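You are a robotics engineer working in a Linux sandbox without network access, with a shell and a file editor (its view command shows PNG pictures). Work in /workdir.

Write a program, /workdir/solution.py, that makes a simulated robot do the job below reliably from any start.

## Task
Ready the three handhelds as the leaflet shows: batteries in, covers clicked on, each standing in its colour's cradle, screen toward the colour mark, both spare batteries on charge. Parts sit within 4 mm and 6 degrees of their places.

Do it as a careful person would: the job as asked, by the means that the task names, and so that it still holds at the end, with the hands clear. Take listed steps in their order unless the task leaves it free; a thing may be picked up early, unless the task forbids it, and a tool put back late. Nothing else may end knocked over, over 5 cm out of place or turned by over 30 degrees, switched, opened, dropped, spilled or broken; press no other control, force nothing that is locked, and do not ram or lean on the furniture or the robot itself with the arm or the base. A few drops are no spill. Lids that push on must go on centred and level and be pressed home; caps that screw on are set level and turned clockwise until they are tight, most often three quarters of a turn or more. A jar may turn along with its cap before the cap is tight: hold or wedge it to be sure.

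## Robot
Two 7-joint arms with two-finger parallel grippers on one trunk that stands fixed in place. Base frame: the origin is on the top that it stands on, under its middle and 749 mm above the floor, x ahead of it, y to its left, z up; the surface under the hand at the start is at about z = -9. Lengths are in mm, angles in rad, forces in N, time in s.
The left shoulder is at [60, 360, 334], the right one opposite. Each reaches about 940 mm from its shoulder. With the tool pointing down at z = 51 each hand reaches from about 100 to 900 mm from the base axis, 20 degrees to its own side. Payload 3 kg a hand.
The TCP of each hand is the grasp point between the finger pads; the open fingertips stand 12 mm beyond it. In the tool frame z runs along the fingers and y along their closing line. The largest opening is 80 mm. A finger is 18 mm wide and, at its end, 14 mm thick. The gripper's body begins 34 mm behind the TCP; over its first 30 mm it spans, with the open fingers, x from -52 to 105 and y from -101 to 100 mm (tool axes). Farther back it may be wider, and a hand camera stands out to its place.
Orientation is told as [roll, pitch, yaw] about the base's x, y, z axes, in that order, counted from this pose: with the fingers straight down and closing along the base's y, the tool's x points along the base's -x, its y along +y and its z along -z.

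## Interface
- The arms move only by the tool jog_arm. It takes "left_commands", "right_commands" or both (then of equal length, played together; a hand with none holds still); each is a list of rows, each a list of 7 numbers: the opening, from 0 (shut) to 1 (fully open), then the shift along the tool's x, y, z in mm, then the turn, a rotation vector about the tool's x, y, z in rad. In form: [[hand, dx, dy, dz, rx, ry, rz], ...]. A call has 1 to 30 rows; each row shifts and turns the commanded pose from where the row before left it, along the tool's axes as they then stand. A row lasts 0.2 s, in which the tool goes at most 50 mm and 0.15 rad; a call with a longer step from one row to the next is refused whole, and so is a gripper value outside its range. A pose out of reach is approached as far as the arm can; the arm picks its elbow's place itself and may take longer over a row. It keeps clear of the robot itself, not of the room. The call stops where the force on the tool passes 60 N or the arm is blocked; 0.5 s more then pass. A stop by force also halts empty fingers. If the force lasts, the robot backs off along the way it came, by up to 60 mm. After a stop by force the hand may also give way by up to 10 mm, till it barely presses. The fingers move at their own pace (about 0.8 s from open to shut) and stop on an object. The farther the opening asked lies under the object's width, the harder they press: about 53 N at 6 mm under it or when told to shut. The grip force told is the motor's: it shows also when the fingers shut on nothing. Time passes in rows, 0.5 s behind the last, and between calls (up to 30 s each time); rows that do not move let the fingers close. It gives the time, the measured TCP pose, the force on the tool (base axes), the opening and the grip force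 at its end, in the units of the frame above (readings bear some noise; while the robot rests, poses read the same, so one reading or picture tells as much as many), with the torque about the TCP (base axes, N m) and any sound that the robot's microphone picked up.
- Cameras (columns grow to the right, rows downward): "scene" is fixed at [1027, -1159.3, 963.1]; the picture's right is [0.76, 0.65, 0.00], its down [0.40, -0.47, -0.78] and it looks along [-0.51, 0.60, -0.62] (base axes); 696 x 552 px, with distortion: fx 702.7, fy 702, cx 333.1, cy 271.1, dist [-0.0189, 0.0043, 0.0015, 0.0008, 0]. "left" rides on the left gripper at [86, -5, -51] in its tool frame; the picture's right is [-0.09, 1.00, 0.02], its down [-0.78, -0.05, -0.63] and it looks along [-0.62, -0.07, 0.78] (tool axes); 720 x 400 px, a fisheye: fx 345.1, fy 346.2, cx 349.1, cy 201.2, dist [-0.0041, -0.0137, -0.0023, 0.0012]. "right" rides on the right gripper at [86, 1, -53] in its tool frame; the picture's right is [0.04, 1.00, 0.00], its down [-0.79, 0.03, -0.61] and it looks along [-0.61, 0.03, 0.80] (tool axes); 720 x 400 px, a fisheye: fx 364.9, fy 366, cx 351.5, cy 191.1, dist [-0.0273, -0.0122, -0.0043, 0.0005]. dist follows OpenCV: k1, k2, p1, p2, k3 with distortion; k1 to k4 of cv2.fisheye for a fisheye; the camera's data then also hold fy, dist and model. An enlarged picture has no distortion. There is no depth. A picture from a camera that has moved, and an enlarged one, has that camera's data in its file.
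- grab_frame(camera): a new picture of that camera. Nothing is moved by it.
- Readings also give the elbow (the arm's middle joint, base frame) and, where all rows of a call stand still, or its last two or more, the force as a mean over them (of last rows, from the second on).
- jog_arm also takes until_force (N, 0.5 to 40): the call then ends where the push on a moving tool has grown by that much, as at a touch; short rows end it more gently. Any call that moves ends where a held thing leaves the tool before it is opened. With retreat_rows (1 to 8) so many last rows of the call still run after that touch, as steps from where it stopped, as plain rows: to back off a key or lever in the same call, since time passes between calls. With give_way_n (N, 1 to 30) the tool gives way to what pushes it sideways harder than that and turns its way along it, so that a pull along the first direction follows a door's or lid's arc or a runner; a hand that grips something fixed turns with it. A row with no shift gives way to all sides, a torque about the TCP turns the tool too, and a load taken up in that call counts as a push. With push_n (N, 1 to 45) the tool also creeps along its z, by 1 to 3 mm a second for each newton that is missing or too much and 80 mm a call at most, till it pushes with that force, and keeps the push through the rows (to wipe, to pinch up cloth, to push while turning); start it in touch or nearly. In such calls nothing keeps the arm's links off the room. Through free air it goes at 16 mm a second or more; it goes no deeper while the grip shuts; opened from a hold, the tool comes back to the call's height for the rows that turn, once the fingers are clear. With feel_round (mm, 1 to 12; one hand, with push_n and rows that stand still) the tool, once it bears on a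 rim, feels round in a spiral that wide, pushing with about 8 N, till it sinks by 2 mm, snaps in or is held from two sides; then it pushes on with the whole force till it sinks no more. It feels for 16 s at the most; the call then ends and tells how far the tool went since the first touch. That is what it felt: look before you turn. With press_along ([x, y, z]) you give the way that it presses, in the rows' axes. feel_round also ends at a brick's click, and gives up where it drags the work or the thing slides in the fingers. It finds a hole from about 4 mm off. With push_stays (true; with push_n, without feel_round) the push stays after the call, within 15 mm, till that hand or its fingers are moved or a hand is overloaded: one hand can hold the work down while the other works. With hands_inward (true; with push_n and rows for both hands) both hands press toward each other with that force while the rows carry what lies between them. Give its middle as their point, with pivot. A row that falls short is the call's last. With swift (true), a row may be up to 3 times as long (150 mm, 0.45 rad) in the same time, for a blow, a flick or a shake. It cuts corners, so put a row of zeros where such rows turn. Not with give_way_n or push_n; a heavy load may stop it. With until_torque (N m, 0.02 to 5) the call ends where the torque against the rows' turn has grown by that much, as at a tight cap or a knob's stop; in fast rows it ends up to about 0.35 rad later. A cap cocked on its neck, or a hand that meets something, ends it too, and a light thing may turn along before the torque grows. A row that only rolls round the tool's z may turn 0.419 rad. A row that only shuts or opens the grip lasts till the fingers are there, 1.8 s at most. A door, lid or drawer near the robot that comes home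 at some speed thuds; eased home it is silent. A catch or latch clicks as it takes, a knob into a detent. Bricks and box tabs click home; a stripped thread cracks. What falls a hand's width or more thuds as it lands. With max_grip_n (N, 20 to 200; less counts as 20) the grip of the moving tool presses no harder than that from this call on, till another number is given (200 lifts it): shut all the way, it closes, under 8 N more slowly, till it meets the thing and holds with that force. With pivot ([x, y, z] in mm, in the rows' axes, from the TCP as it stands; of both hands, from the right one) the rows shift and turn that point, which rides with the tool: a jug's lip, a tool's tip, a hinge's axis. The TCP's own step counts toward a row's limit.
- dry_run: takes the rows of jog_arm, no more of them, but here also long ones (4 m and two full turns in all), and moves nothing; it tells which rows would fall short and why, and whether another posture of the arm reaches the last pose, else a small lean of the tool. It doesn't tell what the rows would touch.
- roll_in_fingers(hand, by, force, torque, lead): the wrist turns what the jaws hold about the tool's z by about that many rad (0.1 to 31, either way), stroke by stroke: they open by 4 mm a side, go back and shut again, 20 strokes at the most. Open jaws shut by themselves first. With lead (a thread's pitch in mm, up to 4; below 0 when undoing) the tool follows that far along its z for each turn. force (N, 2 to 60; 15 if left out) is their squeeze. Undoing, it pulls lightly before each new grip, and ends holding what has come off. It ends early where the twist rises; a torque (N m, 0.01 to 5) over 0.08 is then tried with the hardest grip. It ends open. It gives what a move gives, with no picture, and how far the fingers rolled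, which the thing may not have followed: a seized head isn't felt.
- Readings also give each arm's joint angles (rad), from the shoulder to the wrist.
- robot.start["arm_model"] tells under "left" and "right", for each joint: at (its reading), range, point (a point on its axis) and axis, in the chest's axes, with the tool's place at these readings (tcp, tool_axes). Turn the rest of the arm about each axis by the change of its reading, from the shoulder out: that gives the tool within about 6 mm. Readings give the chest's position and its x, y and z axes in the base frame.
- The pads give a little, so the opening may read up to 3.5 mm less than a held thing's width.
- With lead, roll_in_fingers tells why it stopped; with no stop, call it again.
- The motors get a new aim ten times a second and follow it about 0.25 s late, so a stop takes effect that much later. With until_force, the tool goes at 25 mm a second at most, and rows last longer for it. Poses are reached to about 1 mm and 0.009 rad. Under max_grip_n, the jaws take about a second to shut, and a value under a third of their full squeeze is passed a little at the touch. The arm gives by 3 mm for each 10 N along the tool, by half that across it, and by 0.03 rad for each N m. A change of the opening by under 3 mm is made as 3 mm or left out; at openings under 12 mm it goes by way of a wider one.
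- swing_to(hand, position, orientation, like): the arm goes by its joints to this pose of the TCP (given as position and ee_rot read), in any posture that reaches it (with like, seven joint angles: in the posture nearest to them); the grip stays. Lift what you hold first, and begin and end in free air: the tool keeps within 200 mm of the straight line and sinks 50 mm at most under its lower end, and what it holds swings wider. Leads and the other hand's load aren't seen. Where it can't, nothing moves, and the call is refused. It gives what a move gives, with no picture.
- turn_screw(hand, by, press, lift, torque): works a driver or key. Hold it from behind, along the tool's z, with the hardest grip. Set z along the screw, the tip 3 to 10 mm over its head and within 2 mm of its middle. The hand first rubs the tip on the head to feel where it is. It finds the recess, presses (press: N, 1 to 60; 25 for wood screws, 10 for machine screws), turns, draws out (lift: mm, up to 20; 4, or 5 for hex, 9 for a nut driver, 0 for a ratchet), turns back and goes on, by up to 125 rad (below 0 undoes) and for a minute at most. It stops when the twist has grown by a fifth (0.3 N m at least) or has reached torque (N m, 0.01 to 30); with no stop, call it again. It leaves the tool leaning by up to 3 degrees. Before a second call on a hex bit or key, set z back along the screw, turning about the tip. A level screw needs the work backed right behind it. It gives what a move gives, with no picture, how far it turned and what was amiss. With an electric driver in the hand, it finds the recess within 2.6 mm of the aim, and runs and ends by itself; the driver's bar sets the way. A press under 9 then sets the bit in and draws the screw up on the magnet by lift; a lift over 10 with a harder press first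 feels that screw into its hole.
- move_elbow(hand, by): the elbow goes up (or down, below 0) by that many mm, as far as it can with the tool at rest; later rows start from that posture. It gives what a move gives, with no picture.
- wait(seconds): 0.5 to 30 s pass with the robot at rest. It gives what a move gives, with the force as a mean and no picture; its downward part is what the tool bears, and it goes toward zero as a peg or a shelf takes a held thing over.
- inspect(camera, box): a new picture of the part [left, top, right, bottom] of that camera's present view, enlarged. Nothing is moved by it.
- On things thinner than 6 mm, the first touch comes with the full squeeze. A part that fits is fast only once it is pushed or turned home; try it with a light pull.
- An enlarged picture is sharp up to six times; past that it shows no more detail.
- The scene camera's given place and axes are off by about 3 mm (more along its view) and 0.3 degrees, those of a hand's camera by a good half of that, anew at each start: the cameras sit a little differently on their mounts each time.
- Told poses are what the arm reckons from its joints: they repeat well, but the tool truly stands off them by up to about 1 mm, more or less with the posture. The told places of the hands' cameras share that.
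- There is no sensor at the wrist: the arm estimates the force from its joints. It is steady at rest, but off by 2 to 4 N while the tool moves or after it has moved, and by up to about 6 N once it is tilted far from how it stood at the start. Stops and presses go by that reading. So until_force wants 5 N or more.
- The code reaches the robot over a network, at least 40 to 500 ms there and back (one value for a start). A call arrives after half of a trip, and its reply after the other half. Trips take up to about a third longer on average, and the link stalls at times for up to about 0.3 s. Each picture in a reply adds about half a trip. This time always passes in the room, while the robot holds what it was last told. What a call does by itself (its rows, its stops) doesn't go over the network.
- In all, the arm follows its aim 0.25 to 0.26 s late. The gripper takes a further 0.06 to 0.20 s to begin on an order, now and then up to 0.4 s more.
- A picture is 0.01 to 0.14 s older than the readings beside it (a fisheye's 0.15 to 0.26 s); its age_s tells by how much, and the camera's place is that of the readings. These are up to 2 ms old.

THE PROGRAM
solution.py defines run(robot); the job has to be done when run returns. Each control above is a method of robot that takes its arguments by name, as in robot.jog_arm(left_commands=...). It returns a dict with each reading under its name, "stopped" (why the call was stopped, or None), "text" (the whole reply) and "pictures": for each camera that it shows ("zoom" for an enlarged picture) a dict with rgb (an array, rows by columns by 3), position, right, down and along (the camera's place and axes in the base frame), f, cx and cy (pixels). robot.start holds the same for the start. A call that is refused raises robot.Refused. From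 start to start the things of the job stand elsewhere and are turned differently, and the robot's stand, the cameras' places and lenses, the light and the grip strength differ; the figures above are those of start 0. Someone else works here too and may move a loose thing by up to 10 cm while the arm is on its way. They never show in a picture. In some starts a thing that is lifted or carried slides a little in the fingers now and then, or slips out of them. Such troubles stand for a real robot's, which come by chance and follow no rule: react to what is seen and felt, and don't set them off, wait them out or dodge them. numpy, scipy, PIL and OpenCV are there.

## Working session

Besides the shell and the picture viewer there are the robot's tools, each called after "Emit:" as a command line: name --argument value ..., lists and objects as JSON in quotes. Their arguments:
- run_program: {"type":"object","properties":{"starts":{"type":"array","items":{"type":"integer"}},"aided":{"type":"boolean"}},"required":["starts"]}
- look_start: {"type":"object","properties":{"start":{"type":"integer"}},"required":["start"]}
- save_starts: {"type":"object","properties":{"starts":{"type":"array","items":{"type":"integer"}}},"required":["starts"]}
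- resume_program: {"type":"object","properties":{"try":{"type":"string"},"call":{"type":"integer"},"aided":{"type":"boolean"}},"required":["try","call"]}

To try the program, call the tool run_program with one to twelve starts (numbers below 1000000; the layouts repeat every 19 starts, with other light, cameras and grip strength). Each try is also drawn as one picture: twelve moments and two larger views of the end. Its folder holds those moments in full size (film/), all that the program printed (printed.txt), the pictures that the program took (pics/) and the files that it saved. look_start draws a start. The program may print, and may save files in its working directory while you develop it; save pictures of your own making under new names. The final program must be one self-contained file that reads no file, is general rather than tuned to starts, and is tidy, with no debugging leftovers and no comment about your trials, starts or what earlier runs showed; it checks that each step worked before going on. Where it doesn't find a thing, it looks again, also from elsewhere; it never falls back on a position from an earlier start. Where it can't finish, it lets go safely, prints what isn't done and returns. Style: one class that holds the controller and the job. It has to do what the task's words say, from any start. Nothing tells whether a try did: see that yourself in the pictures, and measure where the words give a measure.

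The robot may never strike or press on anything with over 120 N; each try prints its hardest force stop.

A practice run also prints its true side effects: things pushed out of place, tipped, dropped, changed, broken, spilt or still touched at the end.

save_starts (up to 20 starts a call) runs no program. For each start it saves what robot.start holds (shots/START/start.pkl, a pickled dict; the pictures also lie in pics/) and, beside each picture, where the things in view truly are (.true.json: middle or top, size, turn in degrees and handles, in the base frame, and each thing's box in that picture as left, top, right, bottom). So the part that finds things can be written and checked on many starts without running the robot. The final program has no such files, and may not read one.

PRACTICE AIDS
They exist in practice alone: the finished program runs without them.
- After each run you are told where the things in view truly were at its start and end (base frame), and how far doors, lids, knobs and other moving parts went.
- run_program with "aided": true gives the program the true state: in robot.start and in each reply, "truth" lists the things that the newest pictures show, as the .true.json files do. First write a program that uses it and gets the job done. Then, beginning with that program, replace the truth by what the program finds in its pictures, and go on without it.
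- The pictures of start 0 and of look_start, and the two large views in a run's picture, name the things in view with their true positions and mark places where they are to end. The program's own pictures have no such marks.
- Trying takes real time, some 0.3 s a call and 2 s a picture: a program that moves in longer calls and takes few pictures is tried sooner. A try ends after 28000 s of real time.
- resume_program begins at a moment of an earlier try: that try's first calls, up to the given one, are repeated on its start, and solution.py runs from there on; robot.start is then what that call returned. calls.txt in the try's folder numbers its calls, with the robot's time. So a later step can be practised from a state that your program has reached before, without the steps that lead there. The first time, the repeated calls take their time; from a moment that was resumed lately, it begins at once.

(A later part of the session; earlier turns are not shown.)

Emit:
run_program --starts '[77,60,61,62,64,68,69,73,78,96,94,95]'

```text
start 77: the program ran to its end; ended at 976 s after 525 calls; force stops 0; side effects: none; picture: runs/030_start77/film.png
truly, at the start (base frame, mm): red handheld middle [301.0, -186.0, 8.0], turned 89.0 degrees; battery middle [255.0, -102.0, -1.0], turned 44.0 degrees; yellow handheld middle [280.0, 11.0, 8.0], turned -74.0 degrees; battery middle [325.0, -399.0, -1.0], turned 36.0 degrees; blue handheld middle [248.0, -274.0, 8.0], turned 83.0 degrees; battery middle [437.0, -641.0, -1.0], turned 16.0 degrees; battery middle [454.0, -522.0, -1.0], turned 26.0 degrees; battery middle [403.0, 219.0, -1.0], turned 124.0 degrees; battery cover middle [132.0, 219.0, 0.0], turned 101.0 degrees; battery cover middle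 [112.0, 70.0, 0.0], turned 59.0 degrees; battery cover middle [362.0, -522.0, 0.0], turned -166.0 degrees; leaflet middle [629.0, -261.0, 125.0], turned -79.0 degrees
truly, at the end (base frame, mm): red handheld middle [422.0, 7.0, 89.0], turned 92.0 degrees; yellow handheld middle [425.0, -90.0, 89.0], turned 92.0 degrees; battery middle [433.0, -330.0, 36.0], turned -88.0 degrees; blue handheld middle [430.0, -186.0, 89.0], turned 93.0 degrees; battery middle [431.0, -266.0, 36.0], turned -87.0 degrees; battery cover middle [437.0, -186.0, 76.0], turned 93.0 degrees; battery cover middle [430.0, 7.0, 76.0], turned 92.0 degrees; battery cover middle [433.0, -90.0, 76.0], turned 92.0 degrees

start 60: the program ran to its end; ended at 782 s after 438 calls; force stops 0; side effects: none; picture: runs/030_start60/film.png
truly, at the start (base frame, mm): red handheld middle [140.0, 1.0, 10.0], turned 2.0 degrees; battery middle [302.0, -241.0, 2.0], turned 115.0 degrees; yellow handheld middle [200.0, -140.0, 10.0], turned 91.0 degrees; battery middle [237.0, -357.0, 2.0], turned 173.0 degrees; blue handheld middle [293.0, 32.0, 10.0], turned -87.0 degrees; battery middle [341.0, -98.0, 2.0], turned -24.0 degrees; battery middle [296.0, 224.0, 2.0], turned 1.0 degrees; battery middle [411.0, -466.0, 2.0], turned 66.0 degrees; battery cover middle [415.0, 354.0, 3.0], turned 77.0 degrees; battery cover middle [200.0, 133.0, 3.0], turned 38.0 degrees; battery cover middle [399.0, -323.0, 3.0], turned 85.0 degrees; leaflet middle [655.0, 72.0, 139.0], turned -93.0 degrees
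truly, at the end (base frame, mm): red handheld middle [422.0, 117.0, 87.0], turned 93.0 degrees; yellow handheld middle [427.0, 26.0, 87.0], turned 93.0 degrees; battery middle [431.0, -142.0, 37.0], turned -87.0 degrees; blue handheld middle [431.0, -65.0, 87.0], turned 93.0 degrees; battery middle [433.0, -203.0, 37.0], turned -87.0 degrees; battery cover middle [438.0, -65.0, 75.0], turned -87.0 degrees; battery cover middle [434.0, 26.0, 75.0], turned 93.0 degrees

start 61: the program ran to its end; ended at 935 s after 580 calls; force stops 0; side effects: none; picture: runs/030_start61/film.png
truly, at the start (base frame, mm): red handheld middle [255.0, 194.0, 3.0], turned 74.0 degrees; battery middle [293.0, -124.0, -4.0], turned 178.0 degrees; yellow handheld middle [160.0, 57.0, 3.0], turned 85.0 degrees; battery middle [297.0, 74.0, -4.0], turned 173.0 degrees; blue handheld middle [265.0, 283.0, 3.0], turned -107.0 degrees; battery middle [250.0, -212.0, -4.0], turned -61.0 degrees; battery middle [506.0, -120.0, -4.0], turned 66.0 degrees; battery middle [87.0, -103.0, -4.0], turned 8.0 degrees; battery cover middle [354.0, 426.0, -3.0], turned 17.0 degrees; battery cover middle [208.0, 487.0, -3.0], turned -96.0 degrees; battery cover middle [249.0, 662.0, -3.0], turned -101.0 degrees; leaflet middle [597.0, 116.0, 113.0], turned -79.0 degrees
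truly, at the end (base frame, mm): red handheld middle [400.0, 313.0, 74.0], turned 92.0 degrees; yellow handheld middle [403.0, 229.0, 74.0], turned 92.0 degrees; blue handheld middle [404.0, 146.0, 74.0], turned 92.0 degrees; battery middle [405.0, 75.0, 27.0], turned -88.0 degrees; battery middle [406.0, 19.0, 27.0], turned -88.0 degrees; battery cover middle [411.0, 146.0, 63.0], turned 92.0 degrees

start 62: the program ran to its end; ended at 685 s after 434 calls; force stops 1, the hardest at 74 N; side effects: none; picture: runs/030_start62/film.png
truly, at the start (base frame, mm): red handheld middle [128.0, 23.0, 8.0], turned -12.0 degrees; battery middle [262.0, -308.0, 0.0], turned 77.0 degrees; yellow handheld middle [265.0, 8.0, 8.0], turned 130.0 degrees; battery middle [456.0, -416.0, 0.0], turned 154.0 degrees; blue handheld middle [296.0, -176.0, 8.0], turned -100.0 degrees; battery middle [294.0, 207.0, 0.0], turned -27.0 degrees; battery middle [511.0, -286.0, 0.0], turned -47.0 degrees; battery middle [313.0, -472.0, 0.0], turned 78.0 degrees; battery cover middle [357.0, -402.0, 1.0], turned -14.0 degrees; battery cover middle [298.0, 315.0, 1.0], turned 37.0 degrees; battery cover middle [420.0, 293.0, 1.0], turned -57.0 degrees; leaflet middle [644.0, 99.0, 137.0], turned -93.0 degrees
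truly, at the end (base frame, mm): red handheld middle [444.0, 112.0, 81.0], turned 88.0 degrees; battery middle [433.0, -136.0, 33.0], turned -92.0 degrees; yellow handheld middle [442.0, 25.0, 81.0], turned 88.0 degrees; blue handheld middle [438.0, -62.0, 81.0], turned 88.0 degrees; battery middle [431.0, -194.0, 33.0], turned -92.0 degrees; battery cover middle [445.0, -63.0, 70.0], turned 88.0 degrees; battery cover middle [449.0, 24.0, 70.0], turned -92.0 degrees; battery cover middle [451.0, 112.0, 70.0], turned 88.0 degrees

start 64: the program ran to its end; ended at 478 s after 183 calls; force stops 0; side effects: none; picture: runs/030_start64/film.png
truly, at the start (base frame, mm): red handheld middle [194.0, 233.0, 12.0], turned -88.0 degrees; battery middle [256.0, 37.0, 4.0], turned -176.0 degrees; yellow handheld middle [257.0, 486.0, 12.0], turned -73.0 degrees; battery middle [393.0, 593.0, 4.0], turned 39.0 degrees; blue handheld middle [255.0, 359.0, 12.0], turned -91.0 degrees; battery middle [123.0, 121.0, 4.0], turned 66.0 degrees; battery middle [208.0, 693.0, 4.0], turned -85.0 degrees; battery middle [121.0, 533.0, 4.0], turned -33.0 degrees; battery cover middle [304.0, -142.0, 4.0], turned 49.0 degrees; battery cover middle [517.0, 49.0, 4.0], turned -9.0 degrees; battery cover middle [153.0, -54.0, 4.0], turned 158.0 degrees; leaflet middle [611.0, 465.0, 122.0], turned -87.0 degrees
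truly, at the end (base frame, mm): red handheld middle [194.0, 233.0, 12.0], turned -88.0 degrees; battery middle [256.0, 37.0, 4.0], turned -176.0 degrees; yellow handheld middle [257.0, 486.0, 12.0], turned -73.0 degrees; battery middle [393.0, 593.0, 4.0], turned 39.0 degrees; blue handheld middle [255.0, 359.0, 12.0], turned -91.0 degrees; battery middle [123.0, 121.0, 4.0], turned 66.0 degrees; battery middle [208.0, 693.0, 4.0], turned -85.0 degrees; battery middle [121.0, 533.0, 4.0], turned -33.0 degrees; battery cover middle [304.0, -142.0, 4.0], turned 49.0 degrees; battery cover middle [517.0, 49.0, 4.0], turned -9.0 degrees; battery cover middle [153.0, -54.0, 4.0], turned 158.0 degrees
Stopped, as the red handheld or a part near it has been moved. Not done: the red handheld's battery, the yellow handheld's battery, the blue handheld's battery, the red handheld's cover, the yellow handheld's cover, the blue handheld's cover, the red handheld in its cradle, the yellow handheld in its cradle, the blue handheld in its cradle, a spare battery, a spare battery.

start 68: the program ran to its end; ended at 833 s after 491 calls; force stops 0; side effects: none; picture: runs/030_start68/film.png
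truly, at the start (base frame, mm): red handheld middle [394.0, 584.0, 14.0], turned 171.0 degrees; battery middle [79.0, 480.0, 6.0], turned -121.0 degrees; yellow handheld middle [246.0, 307.0, 14.0], turned 172.0 degrees; battery middle [318.0, -124.0, 6.0], turned -86.0 degrees; blue handheld middle [179.0, 66.0, 14.0], turned 173.0 degrees; battery middle [338.0, 402.0, 6.0], turned -161.0 degrees; battery middle [300.0, 94.0, 6.0], turned -81.0 degrees; battery middle [532.0, -27.0, 6.0], turned 79.0 degrees; battery cover middle [358.0, -215.0, 7.0], turned -138.0 degrees; battery cover middle [246.0, 440.0, 7.0], turned -86.0 degrees; battery cover middle [348.0, -12.0, 7.0], turned 58.0 degrees; leaflet middle [650.0, 310.0, 135.0], turned -106.0 degrees
truly, at the end (base frame, mm): red handheld middle [450.0, 397.0, 95.0], turned 87.0 degrees; battery middle [435.0, 126.0, 42.0], turned -93.0 degrees; yellow handheld middle [446.0, 301.0, 95.0], turned 87.0 degrees; blue handheld middle [441.0, 205.0, 95.0], turned 87.0 degrees; battery middle [432.0, 61.0, 42.0], turned -93.0 degrees; battery cover middle [458.0, 397.0, 83.0], turned 87.0 degrees; battery cover middle [448.0, 205.0, 83.0], turned 87.0 degrees

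start 69: the program ran to its end; ended at 775 s after 442 calls; force stops 0; side effects: none; picture: runs/030_start69/film.png
truly, at the start (base frame, mm): red handheld middle [207.0, 226.0, 10.0], turned 131.0 degrees; battery middle [452.0, -204.0, 2.0], turned 73.0 degrees; yellow handheld middle [294.0, -124.0, 10.0], turned -74.0 degrees; battery middle [84.0, -223.0, 2.0], turned 0.0 degrees; blue handheld middle [305.0, 9.0, 10.0], turned -96.0 degrees; battery middle [231.0, -227.0, 2.0], turned 144.0 degrees; battery middle [378.0, 523.0, 2.0], turned 71.0 degrees; battery middle [320.0, 317.0, 2.0], turned 103.0 degrees; battery cover middle [543.0, -291.0, 3.0], turned 19.0 degrees; battery cover middle [170.0, 476.0, 3.0], turned 168.0 degrees; battery cover middle [330.0, -290.0, 3.0], turned -61.0 degrees; leaflet middle [682.0, -2.0, 121.0], turned -85.0 degrees
truly, at the end (base frame, mm): red handheld middle [418.0, 229.0, 86.0], turned 97.0 degrees; yellow handheld middle [428.0, 138.0, 86.0], turned 97.0 degrees; battery middle [445.0, -26.0, 36.0], turned -83.0 degrees; blue handheld middle [439.0, 49.0, 86.0], turned 97.0 degrees; battery middle [453.0, -87.0, 36.0], turned 97.0 degrees; battery middle [422.0, 229.0, 74.0], turned 97.0 degrees; battery cover middle [446.0, 50.0, 75.0], turned -83.0 degrees; battery cover middle [425.0, 230.0, 75.0], turned 97.0 degrees; battery cover middle [435.0, 139.0, 75.0], turned 97.0 degrees

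start 73: the program ran to its end; ended at 751 s after 441 calls; force stops 0; side effects: none; picture: runs/030_start73/film.png
truly, at the start (base frame, mm): red handheld middle [143.0, 217.0, 13.0], turned -89.0 degrees; battery middle [108.0, -187.0, 5.0], turned -163.0 degrees; yellow handheld middle [214.0, 83.0, 13.0], turned 67.0 degrees; battery middle [287.0, -135.0, 5.0], turned -47.0 degrees; blue handheld middle [135.0, -41.0, 13.0], turned 99.0 degrees; battery middle [-14.0, -216.0, 5.0], turned -4.0 degrees; battery middle [464.0, -234.0, 5.0], turned -9.0 degrees; battery middle [366.0, -212.0, 5.0], turned -121.0 degrees; battery cover middle [394.0, 298.0, 6.0], turned -117.0 degrees; battery cover middle [254.0, 294.0, 6.0], turned 55.0 degrees; battery cover middle [321.0, 465.0, 6.0], turned -171.0 degrees; leaflet middle [611.0, 66.0, 131.0], turned -89.0 degrees
truly, at the end (base frame, mm): red handheld middle [410.0, 201.0, 86.0], turned 83.0 degrees; battery middle [370.0, -100.0, 38.0], turned 83.0 degrees; yellow handheld middle [399.0, 115.0, 86.0], turned 83.0 degrees; blue handheld middle [389.0, 29.0, 86.0], turned 83.0 degrees; battery middle [377.0, -42.0, 38.0], turned 83.0 degrees; battery cover middle [396.0, 28.0, 75.0], turned 83.0 degrees

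start 78: the program ran to its end; ended at 545 s after 356 calls; force stops 1, the hardest at 67 N; side effects: none; picture: runs/030_start78/film.png
truly, at the start (base frame, mm): red handheld middle [218.0, -123.0, 11.0], turned 83.0 degrees; battery middle [237.0, -614.0, 3.0], turned -142.0 degrees; yellow handheld middle [296.0, -333.0, 11.0], turned -6.0 degrees; battery middle [147.0, -510.0, 3.0], turned -123.0 degrees; blue handheld middle [197.0, -46.0, 11.0], turned -97.0 degrees; battery middle [236.0, -494.0, 3.0], turned -117.0 degrees; battery middle [296.0, 302.0, 3.0], turned -140.0 degrees; battery middle [142.0, -226.0, 3.0], turned 30.0 degrees; battery cover middle [326.0, 111.0, 4.0], turned 50.0 degrees; battery cover middle [458.0, -496.0, 4.0], turned 167.0 degrees; battery cover middle [142.0, 99.0, 4.0], turned 58.0 degrees; leaflet middle [605.0, -30.0, 131.0], turned -96.0 degrees
truly, at the end (base frame, mm): red handheld middle [218.0, -126.0, 11.0], turned 83.0 degrees; yellow handheld middle [295.0, -332.0, 11.0], turned -6.0 degrees; battery middle [147.0, -510.0, 3.0], turned -123.0 degrees; blue handheld middle [197.0, -45.0, 11.0], turned -97.0 degrees; battery middle [294.0, -344.0, 15.0], turned -5.0 degrees; battery middle [186.0, -43.0, 15.0], turned -97.0 degrees; battery middle [142.0, -226.0, 3.0], turned 30.0 degrees; battery cover middle [229.0, -127.0, 18.0], turned 83.0 degrees; battery cover middle [458.0, -496.0, 4.0], turned 167.0 degrees; battery cover middle [269.0, 106.0, 4.0], turned 60.0 degrees
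Stopped, as the cover has shifted in the fingers. Not done: the yellow handheld's cover, the blue handheld's cover, the red handheld in its cradle, the yellow handheld in its cradle, the blue handheld in its cradle, a spare battery, a spare battery.

start 96: the program ran to its end; ended at 630 s after 371 calls; force stops 0; side effects: none; picture: runs/030_start96/film.png
truly, at the start (base frame, mm): red handheld middle [301.0, -186.0, 8.0], turned 89.0 degrees; battery middle [255.0, -102.0, -1.0], turned 44.0 degrees; yellow handheld middle [280.0, 11.0, 8.0], turned -74.0 degrees; battery middle [325.0, -399.0, -1.0], turned 36.0 degrees; blue handheld middle [248.0, -274.0, 8.0], turned 83.0 degrees; battery middle [437.0, -641.0, -1.0], turned 16.0 degrees; battery middle [454.0, -522.0, -1.0], turned 26.0 degrees; battery middle [403.0, 219.0, -1.0], turned 124.0 degrees; battery cover middle [132.0, 219.0, 0.0], turned 101.0 degrees; battery cover middle [112.0, 70.0, 0.0], turned 59.0 degrees; battery cover middle [362.0, -522.0, 0.0], turned -166.0 degrees; leaflet middle [629.0, -261.0, 125.0], turned -79.0 degrees
truly, at the end (base frame, mm): red handheld middle [300.0, -185.0, 8.0], turned 89.0 degrees; battery middle [312.0, -186.0, 12.0], turned 89.0 degrees; yellow handheld middle [280.0, 9.0, 8.0], turned -74.0 degrees; battery middle [325.0, -399.0, -1.0], turned 36.0 degrees; blue handheld middle [247.0, -272.0, 8.0], turned 84.0 degrees; battery middle [353.0, -612.0, -1.0], turned 16.0 degrees; battery middle [260.0, -274.0, 12.0], turned 84.0 degrees; battery middle [269.0, 7.0, 12.0], turned -74.0 degrees; battery cover middle [132.0, 219.0, 0.0], turned 101.0 degrees; battery cover middle [112.0, 70.0, 0.0], turned 59.0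 degrees; battery cover middle [308.0, 146.0, 0.0], turned 90.0 degrees
Stopped, as the cover has shifted in the fingers. Not done: the red handheld's cover, the yellow handheld's cover, the blue handheld's cover, the red handheld in its cradle, the yellow handheld in its cradle, the blue handheld in its cradle, a spare battery, a spare battery.

start 94: the program ran to its end; ended at 941 s after 552 calls; force stops 0; side effects: none; picture: runs/030_start94/film.png
truly, at the start (base frame, mm): red handheld middle [244.0, 321.0, 11.0], turned 142.0 degrees; yellow handheld middle [256.0, 85.0, 11.0], turned 114.0 degrees; battery middle [97.0, 47.0, 3.0], turned 107.0 degrees; blue handheld middle [283.0, 210.0, 11.0], turned -77.0 degrees; battery middle [231.0, -189.0, 3.0], turned 138.0 degrees; battery middle [107.0, 244.0, 3.0], turned 167.0 degrees; battery middle [301.0, -98.0, 3.0], turned -151.0 degrees; battery cover middle [386.0, -198.0, 4.0], turned -76.0 degrees; battery cover middle [244.0, 520.0, 4.0], turned -62.0 degrees; battery cover middle [88.0, -195.0, 4.0], turned 145.0 degrees; leaflet middle [586.0, 239.0, 120.0], turned -92.0 degrees
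truly, at the end (base frame, mm): red handheld middle [391.0, 353.0, 83.0], turned 95.0 degrees; yellow handheld middle [400.0, 266.0, 83.0], turned 95.0 degrees; battery middle [411.0, 110.0, 36.0], turned -84.0 degrees; blue handheld middle [408.0, 180.0, 83.0], turned 95.0 degrees; battery middle [417.0, 52.0, 36.0], turned -85.0 degrees; battery cover middle [406.0, 267.0, 72.0], turned -85.0 degrees; battery cover middle [398.0, 354.0, 72.0], turned 95.0 degrees; battery cover middle [415.0, 181.0, 72.0], turned -85.0 degrees

start 95: the program ran to its end; ended at 691 s after 439 calls; force stops 1, the hardest at 60 N; side effects: none; picture: runs/030_start95/film.png
truly, at the start (base frame, mm): red handheld middle [411.0, -348.0, 6.0], turned -58.0 degrees; battery middle [388.0, -506.0, -2.0], turned 132.0 degrees; yellow handheld middle [236.0, -224.0, 6.0], turned -26.0 degrees; battery middle [640.0, -433.0, -2.0], turned -71.0 degrees; blue handheld middle [268.0, -464.0, 6.0], turned -114.0 degrees; battery middle [596.0, -549.0, -2.0], turned 39.0 degrees; battery middle [123.0, 83.0, -2.0], turned 132.0 degrees; battery middle [485.0, -533.0, -2.0], turned -34.0 degrees; battery cover middle [493.0, -624.0, -2.0], turned 21.0 degrees; battery cover middle [209.0, -92.0, -2.0], turned -60.0 degrees; battery cover middle [130.0, -210.0, -2.0], turned 148.0 degrees; leaflet middle [544.0, 58.0, 129.0], turned -34.0 degrees
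truly, at the end (base frame, mm): red handheld middle [354.0, -74.0, 83.0], turned 131.0 degrees; battery middle [558.0, -321.0, 32.0], turned 130.0 degrees; yellow handheld middle [413.0, -143.0, 83.0], turned 130.0 degrees; blue handheld middle [471.0, -214.0, 82.0], turned 130.0 degrees; battery middle [518.0, -274.0, 32.0], turned 130.0 degrees; battery cover middle [476.0, -209.0, 71.0], turned 130.0 degrees; battery cover middle [418.0, -139.0, 71.0], turned 130.0 degrees; battery cover middle [359.0, -69.0, 71.0], turned -49.0 degrees
```

```bash
cd /workdir; grep -v -E "spot (batt|cover)|choose|lower|refused" runs/030_start64/log.txt | tr -s ' ' | cut -c1-130 | head -24; for s in 78 96; do echo == $s; grep -A3 "insert cover" runs/030_start$s/log.txt | tr -s ' ' | cut -c1-130 | head -9;  done; for s in 62 78 95; do echo == $s; grep -B3 -A1 "passed its limit" runs/030_start$s/log.txt | tr -s ' ' | cut -c1-110; done
```

```text
dock [418.4 373.6 -5. ] s 1.027 sup 0.60 cov 1.00
tips right [0.59 0.08 0.29] sup 1.00 cov 1.00
tips left [-2.29 1.74 3.99] sup 0.94 cov 1.00
dock [416.5 373.5 -3.9] s 1.0251 sup 0.15 cov 1.00
SETBACK the dock doesn't look as expected
dock [418.4 373.7 -5. ] s 1.027 sup 0.60 cov 1.00
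tips right [-0. 0. 0.] sup 1.00 cov 1.00
tips left [-0.04 -0.02 0.06] sup 0.97 cov 1.00
 posture off [ 0.41 -0.02 -0.55 2.55 -0.07 0.9 -0.1 ] [-0.3 -0.02 0.17 2.56 -0.06 0.9 -0.12]
dock [403.6 375.7 -7.4] s 1.0246 sup 0.98 cov 0.99
scene off [13.9 -2.4 1.9] sup 0.99 cov 1.00
leaflet 424 [-0.87 -0.06 0.49] [[508.0, 679.0, -7.0], [537.0, 231.0, -7.0], [661.0, 690.0, 266.0], [691.0, 242.0, 266.0]]
search scene [263. 318. -7.]
 spot red handheld [195. 236. 7.] sup 1.00 cov 0.28
 spot red handheld [196. 235. 7.] sup 1.00 cov 0.28
 spot red handheld [194. 249. 7.] sup 0.48 cov 0.31
 spot yellow handheld [257. 488. 7.] sup 0.95 cov 1.00
 spot yellow handheld [257. 488. 7.] sup 0.95 cov 1.00
 spot blue handheld [256. 362. 7.] sup 0.94 cov 1.00
 spot blue handheld [256. 362. 7.] sup 0.94 cov 1.00
search hand [263. 318. -7.]
 spot red handheld [195. 236. 7.] sup 0.92 cov 0.94
search scene [256. -42. -7.]
search hand [256. -42. -7.]
== 78
insert cover t=226.5
 see cover d [-0.07 -0.55 0.98] r [-31. -42. -24.] sup 0.70 cov 0.65 [19]
 see cover d [0. 0. 0.] r [0. 0. 0.] sup 0.00 cov 0.00 [20]
relocate cover left [ 228. -124.] -> [407. 189.] cost 1.05
--
insert cover t=260.0
 see cover d [-0.03 0.36 -0.64] r [ 3. -2. -0.] sup 0.83 cov 0.63 [23]
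 see red handheld d [-1.35 -0.11 -0.33] r [0. 0. 2.] sup 0.97 cov 0.67 [24]
 lower [0.29 0.19 0.26] [-2. -2. -3.]
== 96
insert cover t=317.7
 see cover d [ 0.09 0.25 -1.55] r [-0. 2. -0.] sup 0.74 cov 0.61 [21]
 see cover d [0. 0. 0.] r [0. 0. 0.] sup 0.00 cov 0.00 [22]
relocate cover right [268. 5.] -> [308. 145.] cost 0.32
--
insert cover t=353.7
 see cover d [-0.07 0.12 -0.3 ] r [-1. 3. -1.] sup 0.67 cov 0.61 [25]
 see cover d [0. 0. 0.] r [0. 0. 0.] sup 0.00 cov 0.00 [26]
relocate cover right [267. 5.] -> [263. 143.] cost 0.33
== 62
 see blue handheld d [1.18 0.68 0.77] r [ 0. 0. -2.] sup 0.97 cov 0.46 [31]
 lower [-0.18 0.23 -0.25] [-1. 3. 1.]
 in [-0.38 0.23 1.02] [-0.3 -0.1 0.2]
 t=323.2 jog_arm ['heard: snap', 'stopped in row 3 (right hand): the force on the tool passed its limit at 74 
 press [-1.4 0. -0.9] [ 0.1 -0.2 -1.2] True
== 78
 see red handheld d [ 2.72 -0.99 1.43] r [ 0. 0. -3.] sup 1.00 cov 0.46 [10]
 lower [-0.59 0.27 -0.17] [ 2. -4. 1.]
 in [0.62 0.47 6.32] [-3. 0.6 2.8]
 t=158.3 jog_arm ['stopped in row 2 (right hand): the force on the tool passed its limit at 67 N (the readings
 press [ 1.5 0.3 -6.9] [-1.9 2.7 0.6] False
== 95
 lower [ 0.35 0.15 -0.07] [-0. 0. 2.]
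 grip 50.2 of 50.6 [ 0.45 -0.06 0.3 ] [3.2 1.3 0.7]
 see cover d [-1.84 -1.74 -1.91] r [-10. 51. -21.] sup 0.88 cov 0.41 [32]
 t=340.1 jog_arm ['stopped in row 4 (left hand): the force on the tool passed its limit at 60 N (the readings 
choose cost 2.95 ("the red handheld's cover", 'left', array([204., -64., -2.]))
```

```bash
cd /workdir && grep -v -E "spot |choose|lower|refused|search" runs/030_start64/log.txt | tr -s ' ' | cut -c1-130 | sed -n 13,30p; echo; grep -B8 -A8 "passed its limit" runs/030_start95/log.txt | tr -s ' ' | cut -c1-230; grep -E " (33[0-9]|34[0-5])\.[0-9]" runs/030_start95/calls.txt | tr '\n' ';'; echo;  grep -E " (31[0-9]|32[0-5])\.[0-9]" runs/030_start62/calls.txt | tr '\n' ';'; echo;  grep -E " (14[0-9]|15[0-9])\.[0-9]" runs/030_start78/calls.txt | tr '\n' ';'
```

```text
relocate red handheld right [184. 235.] -> [381. -14.] cost 3.41
pick red handheld right t=78.3
 see red handheld d [-1.14 -3.32 4.72] r [ 0. 0. -4.] sup 0.98 cov 1.00 [1]
SETBACK the red handheld or a part near it has been moved
 examine red handheld [195. 235. 7.] up [0. 0. 1.] resting True sup 0.93 cov 1.00 [2]
relocate red handheld right [183. 235.] -> [381. -14.] cost 3.41
pick red handheld right t=124.1
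 see red handheld d [-1.04 -2.69 4.56] r [ 0. 0. -3.] sup 0.98 cov 1.00 [3]
SETBACK the red handheld or a part near it has been moved
 examine red handheld [195. 235. 7.] up [0. 0. 1.] resting True sup 0.93 cov 1.00 [4]
relocate red handheld right [183. 235.] -> [381. -14.] cost 3.53
pick red handheld right t=175.7
 see red handheld d [-1.04 -2.91 4.57] r [ 0. 0. -3.] sup 0.98 cov 1.00 [5]
SETBACK the red handheld or a part near it has been moved
 examine red handheld [195. 235. 7.] up [0. 0. 1.] resting True sup 0.92 cov 1.00 [6]
relocate red handheld right [183. 235.] -> [381. -14.] cost 3.41
pick red handheld right t=225.3
 see red handheld d [-1.03 -2.47 4.58] r [ 0. 0. -3.] sup 0.98 cov 1.00 [7]

 home [ 1.63 -0.69 0.61] tilt 4 sup 1.00 cov 1.00 [30]
choose cost inf None
relocate cover left [ 130. -209.] -> [204. -64.] cost 4.84
pick cover left t=312.9
 see cover d [4.37 1.36 0.95] r [ 0. 0. -1.] sup 0.99 cov 0.62 [31]
 lower [ 0.35 0.15 -0.07] [-0. 0. 2.]
 grip 50.2 of 50.6 [ 0.45 -0.06 0.3 ] [3.2 1.3 0.7]
 see cover d [-1.84 -1.74 -1.91] r [-10. 51. -21.] sup 0.88 cov 0.41 [32]
 t=340.1 jog_arm ['stopped in row 4 (left hand): the force on the tool passed its limit at 60 N (the readings are from after the stop); the commanded pose is now the measured one']
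choose cost 2.95 ("the red handheld's cover", 'left', array([204., -64., -2.]))
pick cover left t=343.9
 see cover d [-0.4 1.31 1.3 ] r [ 0. 0. 18.] sup 1.00 cov 1.00 [33]
 lower [ 0.05 -0.2 -0.24] [ 2. 4. -1.]
 grip 50.2 of 50.6 [0.12 0.08 0.27] [2.3 0.8 0. ]
insert cover t=356.3
 see cover d [-0.3 -0.08 -0.52] r [-3. -5. -3.] sup 0.87 cov 0.59 [34]
 see red handheld d [-0.12 -0.63 0.5 ] r [ 0. 0. -3.] sup 0.98 cov 0.71 [35]
224 331.1 s jog_arm;225 333.1 s swing_to;226 334.3 s wait;227 334.4 s inspect;228 337.8 s jog_arm;229 340.1 s jog_arm;230 341.8 s jog_arm;231 343.9 s jog_arm;232 345.6 s swing_to;
205 310.0 s jog_arm;206 313.8 s swing_to;207 315.1 s wait;208 315.2 s inspect;209 316.3 s jog_arm;210 317.8 s jog_arm;211 318.6 s jog_arm;212 320.6 s jog_arm;213 322.1 s jog_arm;214 323.2 s jog_arm;215 323.9 s jog_arm;216 324.9 s jog_arm;217 325.9 s jog_arm;
92 140.9 s swing_to;93 142.4 s wait;94 142.5 s inspect;95 143.8 s jog_arm;96 145.3 s jog_arm;97 146.2 s jog_arm;98 148.0 s jog_arm;99 149.7 s jog_arm;100 151.3 s jog_arm;101 153.0 s jog_arm;102 154.4 s jog_arm;103 155.5 s jog_arm;104 156.7 s jog_arm;105 158.3 s jog_arm;106 159.2 s jog_arm;
```

```bash
cd /workdir && cat > solution.py <<'E'
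import numpy as np
from scipy.spatial.transform import Rotation
def run(robot):
    r=robot.start
    hand=min(("left","right"),key=lambda h:r[h+"_position"][2])
    R=Rotation.from_euler("xyz",r[hand+"_ee_rot"]).as_matrix()@np.diag([-1.,1,-1])
    print(hand,r[hand+"_position"],r[hand+"_ee_rot"],r[hand+"_joint angles"],r[hand+"_force"])
    def mv(dz,n,rest=0,**k):
        d=(R.T@(0,0,dz)).tolist()
        r=robot.jog_arm(**{hand+"_commands":[[0,*d,0,0,0]]*n+[[0]*7]*rest},**k)
        print(dz,n,k,r[hand+"_position"][2],r[hand+"_force"],(r["stopped"] or "")[:90])
        return r
    for i in range(9): mv(-1,1,1)
    mv(1,9,2)
    for step in (2,1,4):
        r=mv(-step,int(12/step),until_force=8); mv(1,7,2)
E
```

```text
(no output)
```

Emit:
resume_program --try "030_start95" --call 228

```text
start 95: the program ran to its end; ended at 362 s after 16 calls; force stops 0; side effects: pack cover is still touched; picture: runs/031_start95/film.png
truly, at the start (base frame, mm): red handheld middle [411.0, -348.0, 6.0], turned -58.0 degrees; battery middle [388.0, -506.0, -2.0], turned 132.0 degrees; yellow handheld middle [236.0, -224.0, 6.0], turned -26.0 degrees; battery middle [640.0, -433.0, -2.0], turned -71.0 degrees; blue handheld middle [268.0, -464.0, 6.0], turned -114.0 degrees; battery middle [596.0, -549.0, -2.0], turned 39.0 degrees; battery middle [123.0, 83.0, -2.0], turned 132.0 degrees; battery middle [485.0, -533.0, -2.0], turned -34.0 degrees; battery cover middle [493.0, -624.0, -2.0], turned 21.0 degrees; battery cover middle [209.0, -92.0, -2.0], turned -60.0 degrees; battery cover middle [130.0, -210.0, -2.0], turned 148.0 degrees; leaflet middle [544.0, 58.0, 129.0], turned -34.0 degrees
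truly, at the end (base frame, mm): red handheld middle [410.0, -348.0, 6.0], turned -58.0 degrees; battery middle [388.0, -506.0, -2.0], turned 132.0 degrees; yellow handheld middle [237.0, -224.0, 6.0], turned -27.0 degrees; battery middle [401.0, -354.0, 10.0], turned -58.0 degrees; blue handheld middle [650.0, -504.0, 6.0], turned -30.0 degrees; battery middle [232.0, -235.0, 10.0], turned -27.0 degrees; battery middle [123.0, 83.0, -2.0], turned 132.0 degrees; battery middle [644.0, -514.0, 10.0], turned -30.0 degrees; battery cover middle [644.0, -514.0, 13.0], turned -30.0 degrees; battery cover middle [232.0, -235.0, 13.0], turned -27.0 degrees; battery cover middle [205.0, -64.0, 6.0], turned 122.0 degrees; leaflet middle [544.0, 58.0, 129.0], turned -34.0 degrees
left [230.4, -50.6, 12.7] [0.011, -0.272, -2.6] [0.283, 0.627, 0.648, 2.512, -0.555, 0.176, -1.208] [3.6, 1.7, 0.0]
-1 1 {} 11.4 [4.0, 1.0, 0.9] 
-1 1 {} 10.3 [4.0, 0.5, 0.7] 
-1 1 {} 9.2 [4.3, 0.6, 1.0] 
-1 1 {} 8.2 [4.2, 0.3, 1.2] 
-1 1 {} 7.1 [4.6, -0.1, 0.6] 
-1 1 {} 6.5 [3.8, -0.5, 0.6] 
-1 1 {} 6.4 [3.7, -0.1, 4.1] 
-1 1 {} 6.3 [3.7, 0.5, 7.2] 
-1 1 {} 6.2 [3.7, 1.3, 10.6] 
1 9 {} 12.6 [2.5, -0.7, -0.4] 
-2 6 {'until_force': 8} 6.4 [4.0, 0.7, 1.0] stopped in row 6 (left hand): the force on the tool changed by as much as was asked; the c
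1 7 {} 13.9 [2.3, 1.7, -0.6] 
-1 12 {'until_force': 8} 6.3 [1.4, -0.2, 1.2] stopped in row 10 (left hand): the force on the tool changed by as much as was asked; the 
1 7 {} 13.7 [2.5, -0.7, -1.0] 
-4 3 {'until_force': 8} 6.4 [1.1, 5.3, 10.6] stopped in row 3 (left hand): the force on the tool changed by as much as was asked; the c
1 7 {} 13.4 [3.2, 0.2, 0.2]
```

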